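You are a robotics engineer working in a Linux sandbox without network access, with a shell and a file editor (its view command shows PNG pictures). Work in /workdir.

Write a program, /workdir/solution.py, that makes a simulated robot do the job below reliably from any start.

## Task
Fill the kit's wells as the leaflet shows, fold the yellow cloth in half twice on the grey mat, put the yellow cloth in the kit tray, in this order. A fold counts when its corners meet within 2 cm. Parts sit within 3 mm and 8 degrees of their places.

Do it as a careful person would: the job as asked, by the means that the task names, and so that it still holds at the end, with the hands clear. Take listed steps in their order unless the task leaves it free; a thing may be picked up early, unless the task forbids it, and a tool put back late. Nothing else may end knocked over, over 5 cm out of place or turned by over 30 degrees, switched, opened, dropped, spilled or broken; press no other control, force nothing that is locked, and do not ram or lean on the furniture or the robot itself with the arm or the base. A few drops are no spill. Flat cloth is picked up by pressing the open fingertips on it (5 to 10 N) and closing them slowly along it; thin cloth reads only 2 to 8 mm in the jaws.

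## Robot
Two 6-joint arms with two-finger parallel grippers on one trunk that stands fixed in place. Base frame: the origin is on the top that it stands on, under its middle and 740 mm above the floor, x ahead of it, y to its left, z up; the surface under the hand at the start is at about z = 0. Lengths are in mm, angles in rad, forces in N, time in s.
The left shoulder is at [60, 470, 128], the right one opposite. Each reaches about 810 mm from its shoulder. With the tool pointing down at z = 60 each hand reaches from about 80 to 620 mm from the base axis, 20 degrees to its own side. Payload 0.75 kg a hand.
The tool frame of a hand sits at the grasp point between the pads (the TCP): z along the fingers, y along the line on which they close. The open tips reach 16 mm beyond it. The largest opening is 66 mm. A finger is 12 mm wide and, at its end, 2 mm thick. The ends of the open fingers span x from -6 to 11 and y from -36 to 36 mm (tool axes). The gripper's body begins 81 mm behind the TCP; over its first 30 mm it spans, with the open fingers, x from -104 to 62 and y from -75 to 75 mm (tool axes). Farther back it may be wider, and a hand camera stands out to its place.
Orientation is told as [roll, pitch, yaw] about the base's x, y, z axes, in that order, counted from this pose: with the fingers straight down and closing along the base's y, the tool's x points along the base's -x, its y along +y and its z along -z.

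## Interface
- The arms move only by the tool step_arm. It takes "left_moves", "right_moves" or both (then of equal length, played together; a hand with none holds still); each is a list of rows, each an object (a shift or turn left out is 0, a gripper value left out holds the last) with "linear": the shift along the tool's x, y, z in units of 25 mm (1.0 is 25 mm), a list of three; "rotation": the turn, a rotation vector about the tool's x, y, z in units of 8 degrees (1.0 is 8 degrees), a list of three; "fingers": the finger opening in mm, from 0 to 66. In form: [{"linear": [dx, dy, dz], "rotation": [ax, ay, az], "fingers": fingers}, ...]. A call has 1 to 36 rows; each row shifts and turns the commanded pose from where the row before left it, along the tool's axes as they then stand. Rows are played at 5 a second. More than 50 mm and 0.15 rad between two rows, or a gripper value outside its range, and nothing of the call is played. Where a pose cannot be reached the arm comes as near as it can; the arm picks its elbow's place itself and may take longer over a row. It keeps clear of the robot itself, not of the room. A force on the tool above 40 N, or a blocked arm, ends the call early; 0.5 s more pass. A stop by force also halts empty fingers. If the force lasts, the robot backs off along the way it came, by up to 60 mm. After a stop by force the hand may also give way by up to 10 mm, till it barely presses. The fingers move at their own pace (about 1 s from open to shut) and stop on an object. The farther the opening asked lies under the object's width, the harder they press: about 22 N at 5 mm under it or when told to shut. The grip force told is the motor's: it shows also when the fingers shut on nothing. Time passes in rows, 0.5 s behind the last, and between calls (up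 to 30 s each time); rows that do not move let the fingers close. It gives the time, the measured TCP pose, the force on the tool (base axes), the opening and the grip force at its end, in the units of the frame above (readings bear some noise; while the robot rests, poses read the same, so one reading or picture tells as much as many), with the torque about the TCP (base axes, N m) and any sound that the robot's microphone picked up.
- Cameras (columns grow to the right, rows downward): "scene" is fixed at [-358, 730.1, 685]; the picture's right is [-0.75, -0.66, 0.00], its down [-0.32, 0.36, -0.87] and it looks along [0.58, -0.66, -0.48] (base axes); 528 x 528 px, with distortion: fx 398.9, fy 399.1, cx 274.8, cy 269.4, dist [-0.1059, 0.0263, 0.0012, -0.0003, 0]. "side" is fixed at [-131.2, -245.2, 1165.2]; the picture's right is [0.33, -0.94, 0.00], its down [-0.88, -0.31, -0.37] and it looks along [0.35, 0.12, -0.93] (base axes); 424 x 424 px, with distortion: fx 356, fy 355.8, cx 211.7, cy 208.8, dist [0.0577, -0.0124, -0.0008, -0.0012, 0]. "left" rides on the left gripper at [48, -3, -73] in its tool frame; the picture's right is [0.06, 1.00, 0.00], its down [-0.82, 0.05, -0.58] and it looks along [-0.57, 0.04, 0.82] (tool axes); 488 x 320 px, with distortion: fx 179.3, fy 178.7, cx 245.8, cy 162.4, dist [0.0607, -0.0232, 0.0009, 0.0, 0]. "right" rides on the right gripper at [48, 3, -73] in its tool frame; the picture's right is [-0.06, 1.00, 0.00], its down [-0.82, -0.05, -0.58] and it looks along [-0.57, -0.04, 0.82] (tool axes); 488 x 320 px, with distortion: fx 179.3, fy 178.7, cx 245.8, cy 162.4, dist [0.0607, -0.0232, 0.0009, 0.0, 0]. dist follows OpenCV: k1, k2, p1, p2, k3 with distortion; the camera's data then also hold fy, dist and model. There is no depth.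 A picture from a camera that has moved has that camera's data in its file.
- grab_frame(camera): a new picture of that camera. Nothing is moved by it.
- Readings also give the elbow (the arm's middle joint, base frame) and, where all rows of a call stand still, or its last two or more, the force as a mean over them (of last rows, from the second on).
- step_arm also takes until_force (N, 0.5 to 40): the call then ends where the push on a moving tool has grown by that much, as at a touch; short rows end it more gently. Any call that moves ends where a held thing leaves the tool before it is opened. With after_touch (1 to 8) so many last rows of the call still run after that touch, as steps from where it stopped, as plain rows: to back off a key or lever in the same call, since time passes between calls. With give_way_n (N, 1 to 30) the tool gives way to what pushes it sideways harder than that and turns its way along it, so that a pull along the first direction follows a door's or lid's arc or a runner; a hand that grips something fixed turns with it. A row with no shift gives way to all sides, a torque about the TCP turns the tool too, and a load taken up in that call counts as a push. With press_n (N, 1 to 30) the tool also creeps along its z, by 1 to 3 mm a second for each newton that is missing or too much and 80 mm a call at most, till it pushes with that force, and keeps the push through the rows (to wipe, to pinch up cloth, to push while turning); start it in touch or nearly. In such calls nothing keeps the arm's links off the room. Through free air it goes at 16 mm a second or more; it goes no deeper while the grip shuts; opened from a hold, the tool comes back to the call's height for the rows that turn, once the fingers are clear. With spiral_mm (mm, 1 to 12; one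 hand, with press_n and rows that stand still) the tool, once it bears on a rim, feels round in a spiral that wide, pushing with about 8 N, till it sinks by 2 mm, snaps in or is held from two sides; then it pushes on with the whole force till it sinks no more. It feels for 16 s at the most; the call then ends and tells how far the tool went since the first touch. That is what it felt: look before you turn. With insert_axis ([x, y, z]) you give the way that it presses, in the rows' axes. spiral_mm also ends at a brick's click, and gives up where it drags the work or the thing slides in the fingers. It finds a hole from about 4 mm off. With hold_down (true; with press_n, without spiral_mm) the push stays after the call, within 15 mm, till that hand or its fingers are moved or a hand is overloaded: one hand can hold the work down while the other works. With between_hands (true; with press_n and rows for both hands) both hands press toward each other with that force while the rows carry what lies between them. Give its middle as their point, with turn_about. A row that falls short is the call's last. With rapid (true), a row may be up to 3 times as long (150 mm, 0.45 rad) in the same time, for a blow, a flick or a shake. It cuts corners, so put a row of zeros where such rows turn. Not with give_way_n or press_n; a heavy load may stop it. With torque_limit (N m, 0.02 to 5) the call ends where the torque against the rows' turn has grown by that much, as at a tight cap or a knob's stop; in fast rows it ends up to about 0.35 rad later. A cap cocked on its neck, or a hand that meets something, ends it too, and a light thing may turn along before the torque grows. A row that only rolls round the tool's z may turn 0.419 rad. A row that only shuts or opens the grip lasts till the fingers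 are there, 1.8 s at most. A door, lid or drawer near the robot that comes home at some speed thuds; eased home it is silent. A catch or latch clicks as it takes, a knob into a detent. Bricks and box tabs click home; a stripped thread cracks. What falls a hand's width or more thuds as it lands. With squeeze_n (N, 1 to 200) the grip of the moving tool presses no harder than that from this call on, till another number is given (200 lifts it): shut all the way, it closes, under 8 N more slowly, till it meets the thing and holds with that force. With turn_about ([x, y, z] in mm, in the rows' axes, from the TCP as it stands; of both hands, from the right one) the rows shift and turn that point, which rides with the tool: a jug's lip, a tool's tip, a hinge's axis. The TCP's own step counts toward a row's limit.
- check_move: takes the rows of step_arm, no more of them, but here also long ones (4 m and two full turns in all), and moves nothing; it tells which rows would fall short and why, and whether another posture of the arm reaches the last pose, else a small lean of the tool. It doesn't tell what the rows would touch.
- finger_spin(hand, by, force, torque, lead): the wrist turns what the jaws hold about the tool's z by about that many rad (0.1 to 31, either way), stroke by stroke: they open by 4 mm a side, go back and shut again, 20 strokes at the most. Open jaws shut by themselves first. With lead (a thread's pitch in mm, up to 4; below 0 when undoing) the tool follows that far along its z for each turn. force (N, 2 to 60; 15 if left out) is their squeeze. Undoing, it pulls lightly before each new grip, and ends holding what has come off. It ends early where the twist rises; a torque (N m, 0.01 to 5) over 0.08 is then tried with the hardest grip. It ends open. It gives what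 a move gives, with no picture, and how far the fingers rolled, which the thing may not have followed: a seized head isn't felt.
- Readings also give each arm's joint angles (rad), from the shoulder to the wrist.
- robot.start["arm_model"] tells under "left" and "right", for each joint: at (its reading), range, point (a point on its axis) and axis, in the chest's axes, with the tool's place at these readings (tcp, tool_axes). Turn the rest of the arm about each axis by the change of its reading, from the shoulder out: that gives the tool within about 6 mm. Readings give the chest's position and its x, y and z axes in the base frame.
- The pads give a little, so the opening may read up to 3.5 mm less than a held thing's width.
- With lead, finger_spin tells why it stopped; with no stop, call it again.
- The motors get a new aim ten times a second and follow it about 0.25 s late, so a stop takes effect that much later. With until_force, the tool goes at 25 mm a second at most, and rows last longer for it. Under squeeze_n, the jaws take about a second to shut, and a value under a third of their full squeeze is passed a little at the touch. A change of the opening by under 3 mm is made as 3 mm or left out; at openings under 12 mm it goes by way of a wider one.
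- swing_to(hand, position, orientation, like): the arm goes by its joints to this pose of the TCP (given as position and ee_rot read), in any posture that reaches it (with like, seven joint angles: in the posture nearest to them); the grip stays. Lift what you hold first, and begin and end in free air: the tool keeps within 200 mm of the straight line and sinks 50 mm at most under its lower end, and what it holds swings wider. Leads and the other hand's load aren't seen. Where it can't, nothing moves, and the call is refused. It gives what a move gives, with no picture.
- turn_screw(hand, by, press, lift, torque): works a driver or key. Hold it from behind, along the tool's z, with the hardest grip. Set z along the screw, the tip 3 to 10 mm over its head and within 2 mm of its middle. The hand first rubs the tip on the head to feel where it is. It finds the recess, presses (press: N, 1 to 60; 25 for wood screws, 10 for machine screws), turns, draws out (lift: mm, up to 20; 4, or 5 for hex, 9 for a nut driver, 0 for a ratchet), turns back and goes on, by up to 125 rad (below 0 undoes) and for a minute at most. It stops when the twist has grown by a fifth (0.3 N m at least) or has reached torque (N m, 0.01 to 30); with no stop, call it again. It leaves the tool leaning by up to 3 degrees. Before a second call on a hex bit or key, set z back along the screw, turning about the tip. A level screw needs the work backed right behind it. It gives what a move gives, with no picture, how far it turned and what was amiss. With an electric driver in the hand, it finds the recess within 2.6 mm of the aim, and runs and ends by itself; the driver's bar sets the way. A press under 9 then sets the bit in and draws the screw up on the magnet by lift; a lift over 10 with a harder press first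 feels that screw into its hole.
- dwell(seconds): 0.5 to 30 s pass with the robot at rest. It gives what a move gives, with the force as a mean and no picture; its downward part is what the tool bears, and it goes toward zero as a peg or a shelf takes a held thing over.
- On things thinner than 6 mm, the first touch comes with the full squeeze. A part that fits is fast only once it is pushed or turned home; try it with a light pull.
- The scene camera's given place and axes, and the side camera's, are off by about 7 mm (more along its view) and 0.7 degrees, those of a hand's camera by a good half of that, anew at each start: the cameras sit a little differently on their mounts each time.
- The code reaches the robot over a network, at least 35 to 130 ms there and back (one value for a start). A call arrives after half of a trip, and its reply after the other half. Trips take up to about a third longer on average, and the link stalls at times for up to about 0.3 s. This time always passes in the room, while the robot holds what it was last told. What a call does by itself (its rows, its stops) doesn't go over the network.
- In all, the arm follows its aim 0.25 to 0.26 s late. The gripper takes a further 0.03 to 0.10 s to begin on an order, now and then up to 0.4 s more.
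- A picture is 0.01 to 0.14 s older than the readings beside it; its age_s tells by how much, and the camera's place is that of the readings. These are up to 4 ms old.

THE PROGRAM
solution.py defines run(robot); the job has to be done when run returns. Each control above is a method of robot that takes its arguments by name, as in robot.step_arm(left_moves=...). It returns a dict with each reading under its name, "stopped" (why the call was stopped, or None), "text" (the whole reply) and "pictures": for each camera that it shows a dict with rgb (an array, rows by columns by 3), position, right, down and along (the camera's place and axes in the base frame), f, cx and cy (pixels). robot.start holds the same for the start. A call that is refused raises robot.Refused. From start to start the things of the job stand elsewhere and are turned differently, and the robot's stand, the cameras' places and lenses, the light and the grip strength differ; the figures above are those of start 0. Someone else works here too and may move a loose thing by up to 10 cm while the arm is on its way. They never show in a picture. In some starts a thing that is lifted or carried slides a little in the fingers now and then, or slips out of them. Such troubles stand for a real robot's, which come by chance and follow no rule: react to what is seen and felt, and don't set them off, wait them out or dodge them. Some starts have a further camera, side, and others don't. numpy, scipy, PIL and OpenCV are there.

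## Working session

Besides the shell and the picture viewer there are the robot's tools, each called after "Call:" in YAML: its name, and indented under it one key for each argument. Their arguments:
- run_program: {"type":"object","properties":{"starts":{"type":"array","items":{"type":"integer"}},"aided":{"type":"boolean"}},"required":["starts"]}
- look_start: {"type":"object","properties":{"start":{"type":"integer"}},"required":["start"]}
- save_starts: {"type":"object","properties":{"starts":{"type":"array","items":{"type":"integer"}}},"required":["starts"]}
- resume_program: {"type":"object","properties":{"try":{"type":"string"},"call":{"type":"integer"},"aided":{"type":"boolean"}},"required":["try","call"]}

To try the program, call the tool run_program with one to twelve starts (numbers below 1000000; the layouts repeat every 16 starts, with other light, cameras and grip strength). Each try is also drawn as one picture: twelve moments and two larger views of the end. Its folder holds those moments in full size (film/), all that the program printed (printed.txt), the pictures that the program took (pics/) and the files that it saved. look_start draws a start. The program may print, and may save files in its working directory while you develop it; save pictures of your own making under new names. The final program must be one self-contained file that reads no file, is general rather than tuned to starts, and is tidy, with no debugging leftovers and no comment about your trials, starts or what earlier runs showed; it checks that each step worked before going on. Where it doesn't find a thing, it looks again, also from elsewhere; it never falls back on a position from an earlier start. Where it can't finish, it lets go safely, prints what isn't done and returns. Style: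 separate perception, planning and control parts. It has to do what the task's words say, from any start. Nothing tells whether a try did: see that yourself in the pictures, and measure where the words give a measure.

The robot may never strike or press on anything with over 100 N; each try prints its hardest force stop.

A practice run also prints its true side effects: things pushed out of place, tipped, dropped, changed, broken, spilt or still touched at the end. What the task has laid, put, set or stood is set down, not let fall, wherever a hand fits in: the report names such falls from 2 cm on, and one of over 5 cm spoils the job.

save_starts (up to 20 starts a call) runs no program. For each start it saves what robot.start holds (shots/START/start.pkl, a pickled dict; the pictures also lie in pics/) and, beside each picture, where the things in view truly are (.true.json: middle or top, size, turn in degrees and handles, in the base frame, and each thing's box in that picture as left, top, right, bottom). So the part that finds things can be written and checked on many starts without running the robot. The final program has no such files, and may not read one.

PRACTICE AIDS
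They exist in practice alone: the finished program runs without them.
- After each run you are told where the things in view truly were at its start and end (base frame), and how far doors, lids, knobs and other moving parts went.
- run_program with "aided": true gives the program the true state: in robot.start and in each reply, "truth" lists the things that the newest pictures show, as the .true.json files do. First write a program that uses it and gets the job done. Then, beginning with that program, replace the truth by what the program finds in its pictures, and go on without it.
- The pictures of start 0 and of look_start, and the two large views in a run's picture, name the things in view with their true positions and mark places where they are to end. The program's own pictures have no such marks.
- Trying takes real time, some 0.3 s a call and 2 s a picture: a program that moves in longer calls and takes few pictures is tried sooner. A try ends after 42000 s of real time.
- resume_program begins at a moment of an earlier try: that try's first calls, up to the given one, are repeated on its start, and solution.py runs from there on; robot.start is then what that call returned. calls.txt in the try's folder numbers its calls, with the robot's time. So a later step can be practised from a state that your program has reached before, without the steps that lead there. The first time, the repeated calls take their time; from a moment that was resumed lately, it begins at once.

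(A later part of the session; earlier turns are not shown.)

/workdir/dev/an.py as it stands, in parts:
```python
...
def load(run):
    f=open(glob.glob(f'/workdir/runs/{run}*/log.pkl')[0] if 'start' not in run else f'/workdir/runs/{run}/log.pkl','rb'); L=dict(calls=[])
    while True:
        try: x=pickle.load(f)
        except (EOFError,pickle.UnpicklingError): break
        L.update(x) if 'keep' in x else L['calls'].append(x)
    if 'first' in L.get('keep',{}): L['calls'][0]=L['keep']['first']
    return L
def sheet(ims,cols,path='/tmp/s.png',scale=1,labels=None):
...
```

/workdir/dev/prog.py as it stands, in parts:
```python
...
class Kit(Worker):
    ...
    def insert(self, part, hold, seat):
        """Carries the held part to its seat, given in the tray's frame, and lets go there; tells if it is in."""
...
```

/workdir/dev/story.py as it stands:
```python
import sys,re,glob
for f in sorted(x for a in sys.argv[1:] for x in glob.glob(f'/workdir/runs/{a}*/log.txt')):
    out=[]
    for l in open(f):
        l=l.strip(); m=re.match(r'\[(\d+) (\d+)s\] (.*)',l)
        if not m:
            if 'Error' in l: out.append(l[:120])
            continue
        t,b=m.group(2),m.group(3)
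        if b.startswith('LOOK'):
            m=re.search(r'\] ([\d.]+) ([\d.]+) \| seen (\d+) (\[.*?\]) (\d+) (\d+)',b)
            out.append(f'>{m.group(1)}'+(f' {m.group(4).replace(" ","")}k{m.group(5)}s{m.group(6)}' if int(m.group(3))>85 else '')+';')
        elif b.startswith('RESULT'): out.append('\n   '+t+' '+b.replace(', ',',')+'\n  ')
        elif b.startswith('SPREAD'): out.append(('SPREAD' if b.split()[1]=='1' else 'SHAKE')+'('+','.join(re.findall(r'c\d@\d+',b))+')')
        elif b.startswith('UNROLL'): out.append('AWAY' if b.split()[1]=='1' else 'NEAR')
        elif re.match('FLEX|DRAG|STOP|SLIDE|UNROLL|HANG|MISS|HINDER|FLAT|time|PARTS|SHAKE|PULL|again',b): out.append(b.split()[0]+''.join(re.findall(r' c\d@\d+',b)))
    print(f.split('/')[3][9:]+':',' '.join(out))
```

Call:
run_program:
  starts: [85,86,87,88,89,90,91,92,93,94,95]
  aided: true

```text
start 85: the program ran to its end; ended at 466 s after 334 calls; force stops 0; side effects: none; picture: runs/034_start85/film.png
truly, at the start (base frame, mm): swab tube middle [354.0, -346.0, 42.0], turned 5.0 degrees; air blower middle [310.0, -440.0, 49.0], turned -113.0 degrees; dust brush middle [347.0, -68.0, 35.0], turned -154.0 degrees; spray bottle middle [374.0, -245.0, 51.0], turned -150.0 degrees; putty jar middle [298.0, -242.0, 23.0], turned -179.0 degrees; yellow cloth middle [220.0, 62.0, 23.0], its own corners [[167.0, 145.0, 7.0], [204.0, 58.0, 1.0], [152.0, 38.0, 1.0], [315.0, 104.0, 1.0]], 23% lying open; grey mat top [272.0, -70.0, 0.0], turned -90.0 degrees; kit tray top [93.0, -220.0, 4.0], turned -90.0 degrees; scrap tray middle [237.0, 685.0, 12.0], turned -90.0 degrees; leaflet middle [436.0, 860.0, 133.0], turned -90.0 degrees; new charging board middle [107.0, 700.0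, 15.0], turned -90.0 degrees; parts board middle [107.0, 700.0, 7.0], turned -90.0 degrees; kit tray middle [125.0, -220.0, 15.0], turned -90.0 degrees
truly, at the end (base frame, mm): swab tube middle [226.0, -278.0, 46.0], turned 35.0 degrees; air blower middle [227.0, -229.0, 53.0], turned -68.0 degrees; dust brush middle [225.0, -319.0, 39.0], turned -170.0 degrees; spray bottle middle [226.0, -122.0, 55.0], turned -119.0 degrees; putty jar middle [227.0, -174.0, 27.0], turned 121.0 degrees; yellow cloth middle [91.0, -220.0, 7.0], its own corners [[21.0, -150.0, 10.0], [19.0, -155.0, 5.0], [21.0, -149.0, 5.0], [21.0, -149.0, 9.0]], 27% lying open; grey mat top [272.0, -70.0, 0.0], turned -90.0 degrees; kit tray top [93.0, -220.0, 4.0], turned -90.0 degrees; kit tray middle [125.0, -220.0, 15.0], turned -90.0 degrees; scrap tray middle [237.0, 685.0, 12.0], turned -90.0 degrees; new charging board middle [107.0, 700.0, 15.0], turned -90.0 degrees; parts board middle [107.0, 700.0, 7.0], turned -90.0 degrees; leaflet middle [524.0, -128.0, 133.0], turned -93.0 degrees

start 86: the program ran to its end; ended at 442 s after 307 calls; force stops 0; side effects: none; picture: runs/034_start86/film.png
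truly, at the start (base frame, mm): swab tube middle [247.0, -26.0, 42.0], turned 55.0 degrees; air blower middle [333.0, -232.0, 49.0], turned -8.0 degrees; dust brush middle [361.0, -5.0, 35.0], turned 151.0 degrees; spray bottle middle [268.0, -422.0, 51.0], turned -173.0 degrees; putty jar middle [376.0, -393.0, 23.0], turned -88.0 degrees; yellow cloth middle [208.0, 52.0, 21.0], its own corners [[151.0, 126.0, 6.0], [201.0, 50.0, 1.0], [159.0, 36.0, 39.0], [279.0, 141.0, 1.0]], 26% lying open; grey mat top [272.0, -70.0, 0.0], turned -90.0 degrees; kit tray top [93.0, -220.0, 4.0], turned -90.0 degrees; kit tray middle [125.0, -220.0, 15.0], turned -90.0 degrees; scrap tray middle [237.0, 685.0, 12.0], turned -90.0 degrees; leaflet middle [436.0, 860.0, 133.0], turned -90.0 degrees; leaflet middle [526.0, -70.0, 133.0], turned -90.0 degrees
truly, at the end (base frame, mm): swab tube middle [226.0, -278.0, 46.0], turned 41.0 degrees; air blower middle [226.0, -230.0, 53.0], turned 8.0 degrees; dust brush middle [226.0, -318.0, 39.0], turned 121.0 degrees; spray bottle middle [227.0, -122.0, 55.0], turned -128.0 degrees; putty jar middle [227.0, -174.0, 27.0], turned -42.0 degrees; yellow cloth middle [95.0, -222.0, 8.0], its own corners [[23.0, -154.0, 5.0], [29.0, -149.0, 9.0], [32.0, -146.0, 10.0], [31.0, -150.0, 11.0]], 27% lying open; grey mat top [272.0, -70.0, 0.0], turned -90.0 degrees; kit tray top [93.0, -220.0, 4.0], turned -90.0 degrees; kit tray middle [125.0, -220.0, 15.0], turned -90.0 degrees; scrap tray middle [237.0, 685.0, 12.0], turned -90.0 degrees; parts board middle [107.0, 700.0, 7.0], turned -90.0 degrees

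start 87: the program ran to its end; ended at 279 s after 198 calls; force stops 0; side effects: none; picture: runs/034_start87/film.png
truly, at the start (base frame, mm): swab tube middle [296.0, -68.0, 42.0], turned -47.0 degrees; air blower middle [362.0, -46.0, 49.0], turned -31.0 degrees; dust brush middle [352.0, -259.0, 35.0], turned -70.0 degrees; spray bottle middle [447.0, -370.0, 51.0], turned 78.0 degrees; putty jar middle [334.0, -174.0, 23.0], turned 36.0 degrees; yellow cloth middle [201.0, 108.0, 19.0], its own corners [[154.0, 202.0, 27.0], [191.0, 116.0, 1.0], [152.0, 33.0, 15.0], [283.0, 182.0, 1.0]], 31% lying open; grey mat top [272.0, -70.0, 0.0], turned -90.0 degrees; kit tray top [93.0, -220.0, 4.0], turned -90.0 degrees; kit tray middle [125.0, -220.0, 15.0], turned -90.0 degrees; scrap tray middle [237.0, 685.0, 12.0], turned -90.0 degrees; leaflet middle [526.0, -93.0, 133.0], turned -90.0 degrees; leaflet middle [436.0, 860.0, 133.0], turned -90.0 degrees; new charging board middle [107.0, 700.0, 15.0], turned -90.0 degrees; parts board middle [107.0, 700.0, 7.0], turned -90.0 degrees
truly, at the end (base frame, mm): swab tube middle [226.0, -278.0, 46.0], turned -63.0 degrees; air blower middle [226.0, -229.0, 53.0], turned -30.0 degrees; dust brush middle [225.0, -318.0, 39.0], turned -70.0 degrees; spray bottle middle [225.0, -120.0, 55.0], turned 123.0 degrees; putty jar middle [226.0, -175.0, 27.0], turned 52.0 degrees; yellow cloth middle [202.0, 154.0, 1.0], its own corners [[46.0, 291.0, 1.0], [68.0, -4.0, 6.0], [358.0, 20.0, 1.0], [339.0, 311.0, 1.0]], 100% lying open; grey mat top [272.0, -70.0, 0.0], turned -90.0 degrees; kit tray top [93.0, -220.0, 4.0], turned -90.0 degrees; kit tray middle [125.0, -220.0, 15.0], turned -90.0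 degrees; leaflet middle [526.0, -93.0, 133.0], turned -90.0 degrees
IndexError: index 0 is out of bounds for axis 0 with size 0

start 88: the program ran to its end; ended at 463 s after 317 calls; force stops 0; side effects: none; picture: runs/034_start88/film.png
truly, at the start (base frame, mm): swab tube middle [286.0, -36.0, 42.0], turned 13.0 degrees; air blower middle [366.0, -389.0, 49.0], turned -4.0 degrees; dust brush middle [224.0, -36.0, 35.0], turned 114.0 degrees; spray bottle middle [278.0, -337.0, 51.0], turned 105.0 degrees; putty jar middle [311.0, -190.0, 23.0], turned 74.0 degrees; yellow cloth middle [176.0, 66.0, 20.0], its own corners [[96.0, 117.0, 1.0], [166.0, 70.0, 1.0], [130.0, 17.0, 16.0], [233.0, 173.0, 1.0]], 26% lying open; grey mat top [222.0, -70.0, 0.0], turned -90.0 degrees; kit tray top [43.0, -220.0, 4.0], turned -90.0 degrees; scrap tray middle [187.0, 685.0, 12.0], turned -90.0 degrees; leaflet middle [386.0, 860.0, 133.0], turned -90.0 degrees; kit tray middle [75.0, -220.0, 15.0], turned -90.0 degrees
truly, at the end (base frame, mm): swab tube middle [175.0, -278.0, 46.0], turned 12.0 degrees; air blower middle [176.0, -230.0, 53.0], turned 56.0 degrees; dust brush middle [175.0, -319.0, 39.0], turned 83.0 degrees; spray bottle middle [177.0, -122.0, 55.0], turned 151.0 degrees; putty jar middle [175.0, -173.0, 27.0], turned 89.0 degrees; yellow cloth middle [44.0, -222.0, 7.0], its own corners [[-20.0, -149.0, 12.0], [-23.0, -155.0, 5.0], [-22.0, -148.0, 5.0], [-21.0, -145.0, 10.0]], 26% lying open; grey mat top [222.0, -70.0, 0.0], turned -90.0 degrees; kit tray top [43.0, -220.0, 4.0], turned -90.0 degrees; kit tray middle [75.0, -220.0, 15.0], turned -90.0 degrees; scrap tray middle [187.0, 685.0, 12.0], turned -90.0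 degrees; new charging board middle [57.0, 700.0, 15.0], turned -90.0 degrees; parts board middle [57.0, 700.0, 7.0], turned -90.0 degrees

start 89: the program ran to its end; ended at 239 s after 185 calls; force stops 0; side effects: none; picture: runs/034_start89/film.png
truly, at the start (base frame, mm): swab tube middle [353.0, -131.0, 42.0], turned 37.0 degrees; air blower middle [362.0, -301.0, 49.0], turned -117.0 degrees; dust brush middle [324.0, -407.0, 35.0], turned 98.0 degrees; spray bottle middle [355.0, 51.0, 51.0], turned -41.0 degrees; putty jar middle [282.0, -474.0, 23.0], turned -63.0 degrees; yellow cloth middle [197.0, 106.0, 20.0], its own corners [[131.0, 180.0, 4.0], [184.0, 104.0, 1.0], [154.0, 90.0, 33.0], [279.0, 196.0, 1.0]], 25% lying open; grey mat top [272.0, -70.0, 0.0], turned -90.0 degrees; kit tray top [93.0, -220.0, 4.0], turned -90.0 degrees; kit tray middle [125.0, -220.0, 15.0], turned -90.0 degrees; leaflet middle [511.0, -96.0, 133.0], turned -92.0 degrees; scrap tray middle [237.0, 685.0, 12.0], turned -90.0 degrees; leaflet middle [436.0, 860.0, 133.0], turned -90.0 degrees; new charging board middle [107.0, 700.0, 15.0], turned -90.0 degrees; parts board middle [107.0, 700.0, 7.0], turned -90.0 degrees
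truly, at the end (base frame, mm): swab tube middle [226.0, -278.0, 46.0], turned 36.0 degrees; air blower middle [225.0, -230.0, 53.0], turned -161.0 degrees; dust brush middle [226.0, -320.0, 39.0], turned 128.0 degrees; spray bottle middle [225.0, -121.0, 55.0], turned -41.0 degrees; putty jar middle [227.0, -174.0, 27.0], turned -4.0 degrees; yellow cloth middle [235.0, 136.0, 1.0], its own corners [[70.0, 259.0, 2.0], [109.0, -31.0, 9.0], [400.0, 12.0, 1.0], [360.0, 305.0, 2.0]], 99% lying open; grey mat top [272.0, -70.0, 0.0], turned -90.0 degrees; kit tray top [93.0, -220.0, 4.0], turned -90.0 degrees; kit tray middle [125.0, -220.0, 15.0], turned -90.0 degrees; leaflet middle [511.0, -96.0, 133.0], turned -92.0 degrees
IndexError: index 0 is out of bounds for axis 0 with size 0

start 90: the program ran to its end; ended at 374 s after 235 calls; force stops 0; side effects: none; picture: runs/034_start90/film.png
truly, at the start (base frame, mm): swab tube middle [300.0, -216.0, 42.0], turned 75.0 degrees; air blower middle [318.0, -405.0, 49.0], turned -74.0 degrees; dust brush middle [353.0, -128.0, 35.0], turned -60.0 degrees; spray bottle middle [329.0, -300.0, 51.0], turned -113.0 degrees; putty jar middle [378.0, -214.0, 23.0], turned -69.0 degrees; yellow cloth middle [139.0, 89.0, 23.0], its own corners [[79.0, 157.0, 14.0], [120.0, 85.0, 1.0], [68.0, 62.0, 7.0], [245.0, 115.0, 1.0]], 23% lying open; grey mat top [272.0, -70.0, 0.0], turned -90.0 degrees; kit tray top [93.0, -220.0, 4.0], turned -90.0 degrees; leaflet middle [533.0, -81.0, 133.0], turned -90.0 degrees; kit tray middle [125.0, -220.0, 15.0], turned -90.0 degrees
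truly, at the end (base frame, mm): swab tube middle [226.0, -278.0, 46.0], turned 75.0 degrees; air blower middle [226.0, -230.0, 53.0], turned -29.0 degrees; dust brush middle [225.0, -320.0, 39.0], turned -78.0 degrees; spray bottle middle [227.0, -122.0, 55.0], turned -83.0 degrees; putty jar middle [226.0, -175.0, 27.0], turned -120.0 degrees; yellow cloth middle [258.0, 206.0, 1.0], its own corners [[118.0, 353.0, 1.0], [110.0, 62.0, 1.0], [405.0, 60.0, 1.0], [401.0, 352.0, 1.0]], 100% lying open; grey mat top [272.0, -70.0, 0.0], turned -90.0 degrees; kit tray top [93.0, -220.0, 4.0], turned -90.0 degrees; kit tray middle [125.0, -220.0, 15.0], turned -90.0 degrees; leaflet middle [533.0, -81.0, 133.0], turned -90.0 degrees
IndexError: index 0 is out of bounds for axis 0 with size 0

start 91: the program ran to its end; ended at 279 s after 196 calls; force stops 0; side effects: none; picture: runs/034_start91/film.png
truly, at the start (base frame, mm): swab tube middle [303.0, -67.0, 42.0], turned -129.0 degrees; air blower middle [231.0, -413.0, 49.0], turned 85.0 degrees; dust brush middle [389.0, -97.0, 35.0], turned -158.0 degrees; spray bottle middle [405.0, -331.0, 51.0], turned 56.0 degrees; putty jar middle [335.0, -170.0, 23.0], turned 34.0 degrees; yellow cloth middle [151.0, 38.0, 21.0], its own corners [[81.0, 98.0, 5.0], [137.0, 35.0, 1.0], [122.0, 3.0, 45.0], [184.0, 134.0, 1.0]], 23% lying open; grey mat top [272.0, -70.0, 0.0], turned -90.0 degrees; kit tray top [93.0, -220.0, 4.0], turned -90.0 degrees; kit tray middle [125.0, -220.0, 15.0], turned -90.0 degrees; leaflet middle [526.0, -70.0, 133.0], turned -90.0 degrees; scrap tray middle [237.0, 685.0, 12.0], turned -90.0 degrees; leaflet middle [436.0, 860.0, 133.0], turned -90.0 degrees
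truly, at the end (base frame, mm): swab tube middle [226.0, -278.0, 46.0], turned -144.0 degrees; air blower middle [225.0, -231.0, 53.0], turned 117.0 degrees; dust brush middle [224.0, -320.0, 39.0], turned -157.0 degrees; spray bottle middle [225.0, -121.0, 55.0], turned 97.0 degrees; putty jar middle [226.0, -176.0, 27.0], turned 49.0 degrees; yellow cloth middle [188.0, 184.0, 1.0], its own corners [[38.0, 41.0, 1.0], [326.0, 44.0, 9.0], [339.0, 324.0, 1.0], [46.0, 337.0, 1.0]], 100% lying open; grey mat top [272.0, -70.0, 0.0], turned -90.0 degrees; kit tray top [93.0, -220.0, 4.0], turned -90.0 degrees; kit tray middle [125.0, -220.0, 15.0], turned -90.0 degrees; leaflet middle [526.0, -70.0, 133.0], turned -90.0 degrees
IndexError: index 0 is out of bounds for axis 0 with size 0

start 92: the program ran to its end; ended at 404 s after 275 calls; force stops 0; side effects: none; picture: runs/034_start92/film.png
truly, at the start (base frame, mm): swab tube middle [353.0, 23.0, 42.0], turned 160.0 degrees; air blower middle [311.0, -51.0, 49.0], turned -8.0 degrees; dust brush middle [331.0, -145.0, 35.0], turned 135.0 degrees; spray bottle middle [376.0, -217.0, 51.0], turned -71.0 degrees; putty jar middle [376.0, -402.0, 23.0], turned -127.0 degrees; yellow cloth middle [113.0, 116.0, 20.0], its own corners [[45.0, 178.0, 4.0], [105.0, 121.0, 1.0], [67.0, 81.0, 35.0], [168.0, 216.0, 1.0]], 27% lying open; grey mat top [272.0, -70.0, 0.0], turned -90.0 degrees; kit tray top [93.0, -220.0, 4.0], turned -90.0 degrees; kit tray middle [125.0, -220.0, 15.0], turned -90.0 degrees; scrap tray middle [237.0, 685.0, 12.0], turned -90.0 degrees; leaflet middle [528.0, -72.0, 133.0], turned -91.0 degrees; leaflet middle [436.0, 860.0, 133.0], turned -90.0 degrees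; new charging board middle [107.0, 700.0, 15.0], turned -90.0 degrees; parts board middle [107.0, 700.0, 7.0], turned -90.0 degrees
truly, at the end (base frame, mm): swab tube middle [227.0, -277.0, 46.0], turned 145.0 degrees; air blower middle [225.0, -230.0, 53.0], turned -8.0 degrees; dust brush middle [227.0, -319.0, 39.0], turned 119.0 degrees; spray bottle middle [225.0, -122.0, 55.0], turned -41.0 degrees; putty jar middle [225.0, -175.0, 27.0], turned -82.0 degrees; yellow cloth middle [222.0, 97.0, 5.0], its own corners [[190.0, 192.0, 1.0], [252.0, 162.0, 1.0], [266.0, 190.0, 1.0], [208.0, 198.0, 2.0]], 29% lying open; grey mat top [272.0, -70.0, 0.0], turned -90.0 degrees; kit tray top [93.0, -220.0, 4.0], turned -90.0 degrees; kit tray middle [125.0, -220.0, 15.0], turned -90.0 degrees; leaflet middle [528.0, -72.0, 133.0], turned -91.0 degrees

start 93: the program ran to its end; ended at 442 s after 297 calls; force stops 0; side effects: none; picture: runs/034_start93/film.png
truly, at the start (base frame, mm): swab tube middle [338.0, 3.0, 42.0], turned 64.0 degrees; air blower middle [360.0, -377.0, 49.0], turned -96.0 degrees; dust brush middle [259.0, -16.0, 35.0], turned 178.0 degrees; spray bottle middle [315.0, -234.0, 51.0], turned -35.0 degrees; putty jar middle [324.0, -312.0, 23.0], turned 71.0 degrees; yellow cloth middle [169.0, 60.0, 20.0], its own corners [[102.0, 128.0, 1.0], [162.0, 65.0, 1.0], [119.0, 28.0, 29.0], [228.0, 160.0, 1.0]], 26% lying open; grey mat top [272.0, -70.0, 0.0], turned -90.0 degrees; kit tray top [93.0, -220.0, 4.0], turned -90.0 degrees; kit tray middle [125.0, -220.0, 15.0], turned -90.0 degrees; scrap tray middle [237.0, 685.0, 12.0], turned -90.0 degrees; leaflet middle [507.0, -87.0, 133.0], turned -94.0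 degrees; leaflet middle [436.0, 860.0, 133.0], turned -90.0 degrees
truly, at the end (base frame, mm): swab tube middle [226.0, -277.0, 46.0], turned 49.0 degrees; air blower middle [263.0, -369.0, 16.0], turned -95.0 degrees; dust brush middle [255.0, -22.0, 35.0], turned -179.0 degrees; spray bottle middle [315.0, -234.0, 51.0], turned -35.0 degrees; putty jar middle [324.0, -312.0, 23.0], turned 71.0 degrees; yellow cloth middle [227.0, 103.0, 6.0], its own corners [[208.0, 202.0, 3.0], [195.0, 197.0, 1.0], [256.0, 180.0, 1.0], [273.0, 190.0, 3.0]], 30% lying open; grey mat top [272.0, -70.0, 0.0], turned -90.0 degrees; kit tray top [93.0, -220.0, 4.0], turned -90.0 degrees; kit tray middle [125.0, -220.0, 15.0], turned -90.0 degrees; leaflet middle [507.0, -87.0, 133.0], turned -94.0 degrees

start 94: the program ran to its end; ended at 261 s after 182 calls; force stops 0; side effects: none; picture: runs/034_start94/film.png
truly, at the start (base frame, mm): swab tube middle [343.0, -132.0, 42.0], turned 14.0 degrees; air blower middle [367.0, -382.0, 49.0], turned 29.0 degrees; dust brush middle [375.0, -299.0, 35.0], turned 90.0 degrees; spray bottle middle [348.0, -453.0, 51.0], turned 174.0 degrees; putty jar middle [326.0, -239.0, 23.0], turned -9.0 degrees; yellow cloth middle [129.0, 65.0, 21.0], its own corners [[45.0, 128.0, 8.0], [110.0, 61.0, 1.0], [87.0, 5.0, 12.0], [231.0, 154.0, 1.0]], 30% lying open; grey mat top [272.0, -70.0, 0.0], turned -90.0 degrees; kit tray top [93.0, -220.0, 4.0], turned -90.0 degrees; scrap tray middle [237.0, 685.0, 12.0], turned -90.0 degrees; kit tray middle [125.0, -220.0, 15.0], turned -90.0 degrees; leaflet middle [436.0, 860.0, 133.0], turned -90.0 degrees
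truly, at the end (base frame, mm): swab tube middle [227.0, -278.0, 46.0], turned 13.0 degrees; air blower middle [225.0, -229.0, 53.0], turned 12.0 degrees; dust brush middle [226.0, -320.0, 39.0], turned 104.0 degrees; spray bottle middle [226.0, -121.0, 55.0], turned -127.0 degrees; putty jar middle [227.0, -175.0, 27.0], turned 5.0 degrees; yellow cloth middle [260.0, 192.0, 1.0], its own corners [[88.0, 304.0, 1.0], [145.0, 20.0, 9.0], [424.0, 72.0, 1.0], [376.0, 366.0, 1.0]], 99% lying open; grey mat top [272.0, -70.0, 0.0], turned -90.0 degrees; kit tray top [93.0, -220.0, 4.0], turned -90.0 degrees; kit tray middle [125.0, -220.0, 15.0], turned -90.0 degrees; leaflet middle [519.0, -31.0, 133.0], turned -90.0 degrees
IndexError: index 0 is out of bounds for axis 0 with size 0

start 95: the program ran to its end; ended at 233 s after 176 calls; force stops 0; side effects: none; picture: runs/034_start95/film.png
truly, at the start (base frame, mm): swab tube middle [346.0, -3.0, 42.0], turned 165.0 degrees; air blower middle [340.0, -234.0, 49.0], turned 127.0 degrees; dust brush middle [308.0, -105.0, 35.0], turned -108.0 degrees; spray bottle middle [312.0, -342.0, 51.0], turned -37.0 degrees; putty jar middle [285.0, -454.0, 23.0], turned 85.0 degrees; yellow cloth middle [165.0, 88.0, 22.0], its own corners [[72.0, 122.0, 11.0], [151.0, 91.0, 1.0], [164.0, 44.0, 38.0], [205.0, 194.0, 1.0]], 26% lying open; grey mat top [272.0, -70.0, 0.0], turned -90.0 degrees; kit tray top [93.0, -220.0, 4.0], turned -90.0 degrees; scrap tray middle [237.0, 685.0, 12.0], turned -90.0 degrees; kit tray middle [125.0, -220.0, 15.0], turned -90.0 degrees; leaflet middle [532.0, -119.0, 133.0], turned -90.0 degrees; leaflet middle [436.0, 860.0, 133.0], turned -90.0 degrees
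truly, at the end (base frame, mm): swab tube middle [225.0, -277.0, 46.0], turned 150.0 degrees; air blower middle [226.0, -230.0, 53.0], turned 142.0 degrees; dust brush middle [225.0, -318.0, 39.0], turned -123.0 degrees; spray bottle middle [225.0, -122.0, 55.0], turned 8.0 degrees; putty jar middle [226.0, -175.0, 27.0], turned 144.0 degrees; yellow cloth middle [267.0, 187.0, 1.0], its own corners [[90.0, 288.0, 1.0], [170.0, 10.0, 14.0], [438.0, 77.0, 1.0], [374.0, 368.0, 1.0]], 99% lying open; grey mat top [272.0, -70.0, 0.0], turned -90.0 degrees; kit tray top [93.0, -220.0, 4.0], turned -90.0 degrees; kit tray middle [125.0, -220.0, 15.0], turned -90.0 degrees; leaflet middle [532.0, -119.0, 133.0], turned -90.0 degrees
IndexError: index 0 is out of bounds for axis 0 with size 0
```

```bash
cd /workdir && python3 dev/story.py 034 | cut -c1-420; tail -22 runs/034_start87/log.txt | cut -c1-200
```

```text
85: >0.23; PULL c3@3 >0.54; PULL c1@1 >0.56; PULL c3@5 >0.72; SHAKE(c0@4,c1@1) >0.9 [267,296,257,290]k3s17; AWAY >0.96 [296,292,271,289]k5s5; NEAR >0.97 [304,292,269,289]k8s8; AWAY >0.99 [294,294,297,289]k1s3; FLAT >0.52; 
   381 RESULT1 pairs [5,5,296,296,297,298] C [[-132,150,3],[-131,-146,10],[-129,-147,5],[-128,150,1]] sides [148.6,293.4,148.0,297.5] 1.4 3.4 quad [[-133,-146],[15,-146],[15,148],[-133,152]]
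   >0.27; 
   434 RESULT2 pairs [3,4,6,17,21,22] C [[-139,-70,4],[-117,-75,1],[-134,-70,1],[-138,-72,2]] sides [149.6,147.1,151.3,147.1] 0.9 2.3 quad [[-139,-71],[10,-78],[16,69],[-135,76]]
   >0.27; 
   466 RESULT3 pairs [1,4,5,6,7,7] C [[-140,-59,10],[-135,-61,5],[-141,-59,5],[-141,-59,9]] sides [149.0,148.4,149.0,145.0] 1.3 2.3 quad [[-144,-59],[4,-74],[18,74],[-130,85]]
  
86: >0.26; PULL c3@4 >0.61; PULL c1@4 >0.75; PULL c2@120 >0.82; SHAKE(c3@3,c0@3) >0.9 [264,293,264,292]k1s9; AWAY >1.0 [293,293,296,289]k1s4; FLAT >0.52; 
   354 RESULT1 pairs [4,9,293,296,296,299] C [[-104,-157,3],[-103,-155,1],[-125,141,2],[-133,137,1]] sides [146.2,297.5,145.8,299.6] 0.7 4.2 quad [[-107,-161],[39,-147],[12,149],[-134,138]]
   >0.27; 
   406 RESULT2 pairs [2,8,9,17,24,24] C [[-116,-78,1],[-129,-68,2],[-137,-67,3],[-137,-67,5]] sides [149.8,152.0,153.0,157.7] 1.1 10.4 quad [[-134,-78],[16,-76],[20,76],[-133,80]]
   >0.27; 
   442 RESULT3 pairs [3,4,4,9,11,13] C [[-136,-57,5],[-140,-50,9],[-143,-47,10],[-139,-48,11]] sides [152.3,147.4,146.9,156.1] 2.1 5.6 quad [[-144,-56],[7,-74],[23,73],[-121,98]]
  
87: >0.31; PULL c3@4 >0.68; PULL c1@3 >0.87; SPREAD(c2@4,c3@4) >0.9 [266,295,259,292]k1s4; NEAR >1.0 [295,292,296,290]k0s4; IndexError: index 0 is out of bounds for axis 0 with size 0
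88: >0.26; PULL c3@3 >0.58; PULL c1@2 >0.74; PULL c2@91 >0.81; PULL c3@2 >0.85; SHAKE(c0@3,c1@3) >0.89 [267,294,265,294]k1s14; AWAY >0.99 [291,292,292,291]k0s10; FLAT >0.52; 
   378 RESULT1 pairs [2,4,295,296,296,298] C [[-129,147,4],[-131,-147,5],[-131,-149,4],[-130,149,1]] sides [146.4,292.8,148.1,298.5] 1.4 4.1 quad [[-134,-149],[13,-147],[14,146],[-134,150]]
   >0.26; 
   428 RESULT2 pairs [3,4,6,32,35,35] C [[-134,-67,5],[-100,-78,1],[-131,-70,1],[-134,-70,4]] sides [149.9,145.7,150.3,149.3] 1.9 5.7 quad [[-135,-70],[15,-71],[15,75],[-135,80]]
   >0.26; 
   463 RESULT3 pairs [5,6,7,7,10,11] C [[-139,-49,12],[-133,-52,5],[-140,-51,5],[-143,-49,10]] sides [148.6,145.5,146.9,146.1] 0.1 2.4 quad [[-144,-50],[2,-74],[24,70],[-120,94]]
  
89: >0.25; PULL c3@3 >0.74; PULL c1@56 >0.87; PULL c3@3 >0.97 [281,292,299,288]k1s15; PULL c1@1 >0.99 [294,292,289,292]k2s3; IndexError: index 0 is out of bounds for axis 0 with size 0
90: again >0.23; PULL c3@7 >0.48; PULL c1@1 >0.79; PULL c3@3 >0.89 [221,309,319,291]k2s18; SHAKE(c0@3,c1@1) STOP >0.9 [267,296,263,292]k2s11; AWAY >1.0 [294,292,299,291]k0s4; FLAT MISSED >1.0 [292,293,289,293]k1s4; IndexError: index 0 is out of bounds for axis 0 with size 0
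91: >0.23; PULL c3@3 >0.68; PULL c1@2 >0.93 [302,300,259,277]k16s14; SPREAD(c1@1,c2@4) >0.9 [264,295,264,294]k1s3; NEAR >1.0 [292,288,295,293]k1s6; IndexError: index 0 is out of bounds for axis 0 with size 0
92: >0.27; PULL c3@4 >0.63; PULL c1@1 >0.88; PULL c2@92 >0.83; SHAKE(c3@4,c0@4) >0.9 [264,295,264,295]k0s12; AWAY >1.0 [294,294,296,291]k1s4; FLAT >0.52; 
   353 RESULT1 pairs [2,4,297,298,299,300] C [[-120,-155,2],[-122,-154,1],[-132,145,3],[-135,143,3]] sides [146.6,293.0,148.2,302.6] 2.1 4.3 quad [[-122,-158],[24,-146],[12,147],[-136,144]]
   >0.29; 
   404 RESULT2 pairs [19,31,57,59,69,76] C [[-117,-68,1],[-132,-1,1],[-163,-7,1],[-133,-58,2]] sides [154.7,139.2,162.9,170.0] 10.1 22.0 quad [[-139,-67],[16,-68],[25,71],[-135,103]]
  
93: STOP again again again again again again PARTS >0.26; PULL c3@4 >0.59; PULL c1@5 >0.73; PULL c3@4 >0.9 [215,310,312,289]k2s22; SHAKE(c0@3,c1@2) >0.9 [267,293,259,295]k3s12; AWAY >0.97 [302,291,277,293]k6s8; NEAR >0.96 [306,291,271,293]k9s13; AWAY >1.0 [295,291,296,292]k1s4; FLAT >0.52; 
   385 RESULT1 pairs [2,5,293,294,298,299] C [[-131,144,3],[-129,-150,3],[-129,-149,2],[-131,149,1]] sides [148.9,293.2,147.6,301.3] 2.6 6.3 quad [[-135,-154],[14,-148],[14,145],[-134,148]]
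   >0.3; 
   442 RESULT2 pairs [14,20,53,63,66,78] C [[-135,-61,3],[-123,-68,1],[-147,-10,1],[-165,-3,3]] sides [148.3,140.3,168.9,172.7] 17.5 24.6 quad [[-132,-65],[16,-71],[19,69],[-146,107]]
  
94: STOP again >0.3; PULL c3@3 >0.82; PULL c1@1 >0.96 [302,298,264,286]k12s17; PULL c3@4 >0.99 [288,294,297,291]k1s4; IndexError: index 0 is out of bounds for axis 0 with size 0
95: >0.26; PULL c3@4 >0.69; PULL c1@55 >0.83; PULL c3@3 >0.99 [290,295,295,291]k2s6; IndexError: index 0 is out of bounds for axis 0 with size 0
  File "solution.py", line 13, in body
    r.stage='open'; sw=c.flatten()
                       ~~~~~~~~~^^
  File "/workdir/dev/prog.py", line 2163, in flatten
    flex = not {"flex", "spread near"} & set(made) and plan_flex(self.arms, self.scene, self.outline)
                                                       ~~~~~~~~~^^^^^^^^^^^^^^^^^^^^^^^^^^^^^^^^^^^^^
  File "/workdir/dev/prog.py", line 1471, in plan_flex
    plans = list(filter(None, (plan_sweeps(arms, scene, {name: [stop]}, P_.gap1 + 6) for name in arms)))
  File "/workdir/dev/prog.py", line 1471, in <genexpr>
    plans = list(filter(None, (plan_sweeps(arms, scene, {name: [stop]}, P_.gap1 + 6) for name in arms)))
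                               ~~~~~~~~~~~^^^^^^^^^^^^^^^^^^^^^^^^^^^^^^^^^^^^^^^^^^
  File "/workdir/dev/prog.py", line 1344, in plan_sweeps
    if not is_clear_between(arms, scene, sweeps):
           ~~~~~~~~~~~~~~~~^^^^^^^^^^^^^^^^^^^^^
  File "/workdir/dev/prog.py", line 1331, in is_clear_between
    paths = joint_paths(arms, {name: sweep.poses for name, sweep in sweeps.items()}, 200)
  File "/workdir/dev/prog.py", line 1024, in joint_paths
    pace[[0, -1]] = 0.5
    ~~~~^^^^^^^^^
IndexError: index 0 is out of bounds for axis 0 with size 0

[198 279s] real 1086
```

```bash
cd /workdir && for s in 85 86 88 92 93; do echo == $s; grep -A22 RESULT1 runs/034_start$s/log.txt | grep -v -E "LOOK|bare|RESULT" | head -12 | cut -c1-250 | sed 's/array//g'; done; for s in 90 93 94; do echo == $s; grep -E "STOP|again|PARTS|MISS" -B1 runs/034_start$s/log.txt | cut -c1-220; done
```

```text
== 85
[274 381s] edge -1.1746314739460075 width 149.45618395680668
[274 381s] PLAN (-65, {'right': (([228.6,  21.6,   9. ]), ([-19.,  15., -97.]), ([-19.,  15., -97.])), 'left': (([129.7,  98.8,   9. ]), ([ 28., -22., -93.]), ([ 10.,  -8., -99.]))})
[284 400s] touch r [ 3.5 -1.5  7.6] l [ 2.7 -0.2  3.4]
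[286 409s] pinched r 1N gap 4.6 l 9N gap 6.5
[289 409s] fold2 pinch [[224, 268, 2], [68, 60, 9], [66, 56, 5], [227, 269, 2]] [[152, 160, 6], [249, 81, 3]] [6.5, 4.6]
[293 413s] fold2 hang [[250, 235, 19], [232, 223, 23], [239, 232, 15], [244, 237, 16]] [[239, 238, 155], [337, 162, 163]] [4.3, 4.3]
[296 419s] landed {'right': (([-1.9,  0.5,  0.8]), 5.1), 'left': (([ 2. , -1.2,  0.6]), 4.3)}
[297 419s] fold2 land [[203, 209, 4], [187, 195, 1], [200, 206, 1], [201, 210, 2]] [[132, 98, 10], [227, 22, 10]] [4.3, 5.1]
[308 434s] PLAN (-17, {'right': (([  93.7, -284.3,   14. ]), ([   0.,    0., -100.]), ([   0.,    0., -100.]))})
[316 446s] touch r [ 0.1 -0.   1.6]
[317 448s] pinched r 1N gap 4.1
[318 448s] stow pinch [[215, 219, 4], [198, 206, 1], [212, 216, 1], [213, 220, 2]] [[294, 401, 208], [183, 72, 8]] [65.9, 4.1]
== 86
[244 354s] edge -0.8365208002821163 width 146.86565098231716
[244 354s] PLAN (-67, {'left': (([130.9,  97.9,   9. ]), ([ 30., -19., -93.]), ([   0.,    0., -100.])), 'right': (([227.7,  22.3,   9. ]), ([-20.,  13., -97.]), ([-28.,  22., -93.]))})
[254 373s] touch l [1.8 1.  2.2] r [0.8 0.2 1.5]
[256 382s] pinched l 4N gap 3.1 r 9N gap 4.8
[259 382s] fold2 pinch [[80, 37, 3], [81, 33, 1], [227, 258, 2], [218, 258, 1]] [[153, 142, 4], [257, 75, 2]] [3.1, 4.8]
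[263 386s] fold2 hang [[234, 234, 20], [244, 247, 20], [244, 250, 17], [240, 251, 27]] [[238, 238, 156], [333, 161, 152]] [3.1, 4.8]
[266 392s] landed {'left': (([0.7, 0.4, 0.5]), 3.1), 'right': (([-1.8,  1.7,  2. ]), 4.8)}
[267 392s] fold2 land [[189, 200, 1], [205, 204, 2], [211, 209, 3], [209, 209, 5]] [[132, 98, 9], [226, 24, 11]] [3.1, 4.8]
[278 406s] PLAN (-17, {'right': (([  93.9, -283.7,   14. ]), ([   0.,    0., -100.]), ([   0.,    0., -100.]))})
[288 421s] touch r [-0.3 -1.2  3.6]
[289 423s] pinched r 0N gap 3.4
[290 423s] stow pinch [[195, 206, 1], [212, 211, 2], [217, 216, 3], [217, 216, 5]] [[293, 404, 213], [185, 69, 10]] [66.0, 3.4]
== 88
[258 378s] edge -1.3935423622133527 width 148.6273452596642
[258 378s] PLAN (-76, {'right': (([228.2,  21.9,   9. ]), ([-37.,  28., -88.]), ([-28.,  22., -93.])), 'left': (([130. ,  98.6,   9. ]), ([ 29., -22., -93.]), ([ 28., -22., -93.]))})
[266 396s] touch r [-0.9 -0.2  0.6] l [3.4 1.3 2.2]
[268 402s] pinched r 5N gap 3.1 l 7N gap 4.2
[271 402s] fold2 pinch [[224, 277, 4], [68, 70, 4], [66, 68, 3], [227, 281, 1]] [[152, 169, 5], [251, 94, 3]] [4.2, 3.1]
[275 406s] fold2 hang [[249, 255, 23], [223, 226, 26], [239, 249, 16], [244, 252, 17]] [[239, 239, 155], [337, 162, 153]] [3.8, 3.1]
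[278 411s] landed {'right': (([-0.3, -0.3, -0.9]), 3.5), 'left': (([-0.2, -0.1, -0.4]), 3.8)}
[279 411s] fold2 land [[208, 206, 6], [180, 187, 1], [204, 206, 1], [206, 208, 3]] [[130, 99, 9], [228, 22, 8]] [3.8, 3.5]
[290 428s] PLAN (-16, {'right': (([  41.1, -282.5,   14. ]), ([   0.,    0., -100.]), ([   0.,    0., -100.]))})
[298 442s] touch r [ 0.2 -0.2  1.1]
[299 444s] pinched r 0N gap 3.8
[300 444s] stow pinch [[209, 211, 6], [181, 191, 1], [206, 212, 1], [208, 214, 4]] [[296, 402, 210], [188, 68, 8]] [66.1, 3.8]
== 92
[242 353s] edge -0.32006381855163113 width 147.6109753820289
[242 353s] PLAN (-66, {'right': (([228.2,  21.9,   9. ]), ([-20.,  14., -97.]), ([-19.,  15., -97.])), 'left': (([130.8,  98. ,   9. ]), ([ 30., -20., -93.]), ([ 10.,  -8., -99.]))})
[251 371s] touch r [ 0.6 -0.3  3.2] l [3.3 0.6 2.6]
[253 380s] pinched r 10N gap 3.2 l 8N gap 3.6
[256 380s] fold2 pinch [[69, 47, 2], [68, 36, 1], [231, 266, 4], [220, 262, 3]] [[150, 149, 5], [252, 79, 5]] [3.6, 3.2]
[260 384s] fold2 hang [[236, 226, 21], [256, 161, 1], [249, 180, 1], [245, 247, 25]] [[241, 240, 155], [336, 161, 155]] [2.2, 2.9]
[263 390s] landed {'right': (([-2.2, -0.5, -2.5]), 2.9), 'left': (([-0.8,  0.6, -1.4]), 2.2)}
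[264 390s] fold2 land [[198, 193, 1], [260, 164, 1], [272, 191, 4], [217, 200, 2]] [[130, 99, 8], [226, 21, 6]] [2.2, 2.9]
[275 404s] real 2083
== 93
[261 385s] edge -1.0474563428456776 width 149.25911507422944
[261 385s] PLAN (-69, {'right': (([228.6,  21.6,   9. ]), ([-10.,   7., -99.]), ([   0.,    0., -100.])), 'left': (([129.9,  98.7,   9. ]), ([ 29., -21., -93.]), ([ 19., -15., -97.]))})
[273 407s] touch r [ 0.3 -0.2  5.2] l [1.7 0.7 2.3]
[275 418s] pinched r 5N gap 3.6 l 6N gap 3.1
[278 418s] fold2 pinch [[221, 263, 1], [62, 59, 3], [61, 55, 3], [240, 270, 1]] [[146, 157, 4], [247, 79, 3]] [3.1, 3.6]
[282 422s] fold2 hang [[253, 244, 24], [237, 231, 23], [260, 174, 1], [265, 180, 1]] [[241, 241, 156], [337, 162, 160]] [2.2, 3.5]
[285 427s] landed {'right': (([-0. ,  1. ,  2.4]), 3.8), 'left': (([-0.6, -0.4, -0.6]), 2.3)}
[286 427s] fold2 land [[213, 204, 3], [201, 199, 1], [262, 182, 1], [279, 192, 3]] [[129, 98, 8], [229, 23, 11]] [2.3, 3.8]
[297 442s] real 2224
== 90
[27 26s] agreeing 2483
[95 134s] again putty jar [ 399.5 -142.7    0. ]
--
[178 250s] touch r [0.1 0.3 2.1] l [-0.9  0.8  2.3]
[180 252s] STOP stopped in row 3 (left hand): the held thing left the tool; the commanded pose is now the measured one
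--
[224 334s] pinched r 2N gap 0.0 l 7N gap 3.1
[224 334s] MISSED
== 93
[27 24s] agreeing 2722
[48 73s] STOP stopped in row 6 (right hand): the held thing left the tool; the commanded pose is now the measured one
[55 82s] again air blower [ 301.3 -371.3    0. ]
[63 94s] again air blower [ 275.  -371.4    0. ]
[71 105s] again air blower [ 283.6 -377.9    0. ]
[79 115s] again air blower [ 285.8 -378.8    0. ]
[87 126s] again air blower [ 286.1 -379.     0. ]
[95 136s] again air blower [ 285.9 -379.     0. ]
[95 136s] PARTS FAILED the air blower is not in its well
== 94
[27 26s] agreeing 2782
[54 81s] STOP stopped in row 8 (right hand): the held thing left the tool; the commanded pose is now the measured one
[60 89s] again air blower [ 328.4 -299.4    0. ]
```

```bash
cd /workdir && cat dev/post.py dev/snaps.py dev/an.py dev/orth.py dev/calls.py
```

```text
import sys; sys.path.insert(0,'/workdir/dev')
from orth import *
# post.py index cols half cell runs...: the index-th look of each run, contrast stretched
def one(run,k,half,cell):
    L,sc,vs=calibrated(run); off=L['keep']['off']; tag,a,b=L['keep']['looks'][k]
    t=L['calls'][b-1]['truth']['yellow cloth']; C=off(np.array(t['own_corners'])); mid=(C.min(0)+C.max(0))/4+off(np.array(t['centre']))/2
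    im=top([v for v in vs if a<=v.index<b],mid,half,cell).astype(float); y=(im[...,0]+im[...,1])/2-im[...,2]>50
    lo,hi=np.percentile(im[y][:,1],[1,99.5]); g=np.clip((im[...,1]-lo)/(hi-lo),0,1)*215+40
    im=np.where(y[...,None],g[...,None]*[1,1,.6],im*.35).astype(np.uint8).copy()
    for j,c in enumerate(C):
        p=((mid+half-c)[[1,0]]/cell).astype(int); cv2.circle(im,tuple(p),3,(255,0,0),1); cv2.putText(im,f'{j}:{c[2]:.0f}',tuple(p+[5,5]),0,0.36,(255,40,40),1)
    return im,f"{run[9:]}/{k} {t['lies_open']} t{t['top_z']:.0f}"
if __name__=='__main__':
    r=[one(x.split('/')[0],int(x.split('/')[1]) if '/' in x else int(sys.argv[1]),float(sys.argv[3]),float(sys.argv[4])) for x in sys.argv[5:]]
    sheet([x[0] for x in r],int(sys.argv[2]),labels=[x[1] for x in r])
import sys; sys.path.insert(0,'/workdir/dev')
from an import *
# usage: snaps.py pattern cols RUN...
ims=[];lab=[]
for run in sys.argv[3:]:
    L=load(run)
    for tag,a,b in sorted(L['keep'].get('snaps',[])+L['keep'].get('looks',[]),key=lambda t:t[1]):
        if __import__('re').search(sys.argv[1],tag):
            for c in L['calls'][a:b]:
                if c['name']=='grab_frame' and c['kw']['camera'] in('left','right'):
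                    ims.append(np.asarray(c['reply']['pictures'][c['kw']['camera']]['rgb'])[:260,50:440]); lab.append(f"{run[9:]} {tag} {c['kw']['camera'][0]}")
sheet(ims,int(sys.argv[2]),labels=lab)
import sys,pickle,glob
sys.path.insert(0,'/workdir/dev')
import numpy as np, cv2
from prog import *
import prog as P
np.set_printoptions(precision=1,suppress=True,linewidth=200)
def load(run):
    f=open(glob.glob(f'/workdir/runs/{run}*/log.pkl')[0] if 'start' not in run else f'/workdir/runs/{run}/log.pkl','rb'); L=dict(calls=[])
    while True:
        try: x=pickle.load(f)
        except (EOFError,pickle.UnpicklingError): break
        L.update(x) if 'keep' in x else L['calls'].append(x)
    if 'first' in L.get('keep',{}): L['calls'][0]=L['keep']['first']
    return L
def sheet(ims,cols,path='/tmp/s.png',scale=1,labels=None):
    ims=[np.clip(i,0,255).astype(np.uint8) for i in ims]
    ims=[np.dstack([i]*3) if i.ndim==2 else i for i in ims]
    if scale!=1: ims=[cv2.resize(i,None,fx=scale,fy=scale,interpolation=cv2.INTER_CUBIC if scale>1 else cv2.INTER_AREA) for i in ims]
    h=max(i.shape[0] for i in ims); w=max(i.shape[1] for i in ims); rows=-(-len(ims)//cols)
    S=np.zeros((rows*h,cols*w,3),np.uint8)
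    for k,i in enumerate(ims):
        i=i.copy()
        if labels: cv2.putText(i,str(labels[k]),(3,14),0,0.45,(255,0,255),1)
        S[k//cols*h:k//cols*h+i.shape[0],k%cols*w:k%cols*w+i.shape[1]]=i
    cv2.imwrite(path,S[...,::-1])
def dots(im,px,col=(255,0,0),s=1,r=1):
    for p in np.reshape(px,(-1,2)):
        if abs(p).max()<5000: cv2.circle(im,tuple(int(round(v*16)) for v in ((p+.5)*s-.5)),int(r*16),col,-1,cv2.LINE_AA,4)
def big(v,s): return cv2.resize(np.clip(v.rgb,0,255).astype(np.uint8),None,fx=s,fy=s,interpolation=cv2.INTER_CUBIC)
def grabs(L,cam=None):
    return [(i,c) for i,c in enumerate(L['calls']) if c['name']=='grab_frame' and (cam is None or c['kw']['camera']==cam)]
def rebuild(L,upto=None):
    """driver + hand views from a log"""
    class R: start=L['calls'][0]['reply']
    d=Driver(R()); views=[]; mounts={'left':[],'right':[]}
    for i,c in enumerate(L['calls'][:upto]):
        if c['name']=='grab_frame':
            cam=c['kw']['camera']; v=View(c['reply']['pictures'][cam]); v.index=i; v.truth=c['truth']
            if cam in d.hands:
                h=d.hands[cam]; v.hand=cam; v.gap=h.gap; mounts[cam].append(h.read.inverse()*v.read_pose); views.append(v)
        elif 'left_position' in c['reply']: d.take(c['reply'])
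    for n,a in d.arms.items():
        if mounts[n]: a.mount=Pose(np.mean([m.p for m in mounts[n]],0),Rotation.from_matrix([m.R for m in mounts[n]]).mean().as_matrix())
    for v in views: a=d.arms[v.hand]; v.joints=a.read_joints(v.read_pose*a.mount.inverse())
    return d,views
def calibrated(run):
    """log, scene, all hand views with calibrated poses"""
    L=load(run); d,views=rebuild(L); arms=L['keep']['arms']
    for v in views:
        a=arms[v.hand]; v.joints=a.read_joints(v.read_pose*a.mount.inverse()); v.pose=a.true_pose(v.joints)*a.true_mount(); v.hide_fingers(a.true_mount())
    return L,L['keep']['scene'],views
import sys; sys.path.insert(0,'/workdir/dev')
from an import *
def top(views,mid,half,cell,z=4):
    ax=np.arange(half,-half,-cell); G=grid(mid[0]+ax,mid[1]+ax,[z]); acc=np.zeros((len(G),3)); W=np.zeros(len(G))
    for v in views:
        px=v.project(G); c,seen=v.lookup(v.rgb,px); d=G-v.pose.p
        w=seen*(abs(d[:,2])/norm(d)**2*400)**30; acc+=c*w[:,None]; W+=w
    return (acc/np.maximum(W,1e-60)[:,None]).reshape(len(ax),len(ax),3).astype(np.uint8).copy()
def tops(run,pat,half=175,cell=1.0):
    L,sc,vs=calibrated(run); off=L['keep']['off']
    for tag,a,b in L['keep'].get('looks',[]):
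        if __import__('re').search(pat,tag):
            t=L['calls'][b-1]['truth']['yellow cloth']; C=off(np.array(t['own_corners'])); mid=off(np.array(t['centre']))
            im=top([v for v in vs if a<=v.index<b],mid,half,cell)
            for k,c in enumerate(C):
                p=((mid+half-c)[[1,0]]/cell).astype(int); cv2.circle(im,tuple(p),3,(255,0,0),1); cv2.putText(im,f'{k}:{c[2]:.0f}',tuple(p+[5,5]),0,0.36,(200,0,0),1)
            yield im,f"{run[9:]} {tag} {b} {t['lies_open']} t{t['top_z']:.0f}"
if __name__=='__main__':
    r=[x for run in sys.argv[5:] for x in tops(run,sys.argv[1],float(sys.argv[3]),float(sys.argv[4]))]
    sheet([x[0] for x in r],int(sys.argv[2]),labels=[x[1] for x in r])
import sys; sys.path.insert(0,'/workdir/dev')
from an import *
L=load(sys.argv[1]); hand=sys.argv[2]; a,b=map(float,sys.argv[3:5]); arm=L['keep']['arms'][hand]
for i,c in enumerate(L['calls']):
    r=c['reply']
    if a<=c['time']<=b and hand+'_position' in r and (hand+'_moves' in c['kw'] or c['name']!='step_arm'):
        e=r[hand+'_ee_rot']; p=arm.true_pose(arm.read_joints(tool_pose(r[hand+'_position'],e[2],e[1],e[0])))
        rows=c['kw'].get(hand+'_moves',[]); s=np.sum([x.get('linear',[0,0,0]) for x in rows],0)*25
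        print(i,round(c['time'],1),c['name'][:4],len(rows),s,[k for k in c['kw'] if 'moves' not in k][:1],'tip',p(TIP),'f',np.array(r[hand+'_wrist_force']),r[hand+'_finger_gap'],(r.get('stopped') or '')[15:70])
```

```bash
cd /workdir && cat > /tmp/sn.py <<'EOF'
import sys; sys.path.insert(0,'/workdir/dev')
from an import *
ims=[];lab=[]
for run in sys.argv[1:]:
    L=load(run)
    for tag,a,b in L['keep']['snaps']:
        if tag in('fold2 pinch','fold2 hang'):
            for c in L['calls'][a:b]:
                if c['name']=='grab_frame' and c['kw']['camera'] in('left','right') and (tag=='fold2 hang' or c['kw']['camera']=='left'):
                    im=np.asarray(c['reply']['pictures'][c['kw']['camera']]['rgb'])
                    ims.append(cv2.resize(im[95:215,165:325],None,fx=2,fy=2,interpolation=cv2.INTER_CUBIC) if tag=='fold2 pinch' else im[:240,85:405]); lab.append(f"{run[9:]} {tag} {c['kw']['camera'][0]}")
sheet(ims,3,labels=lab)
EOF
python3 /tmp/sn.py 034_start{85,86,88,92,93}
```

```text
(no output)
```

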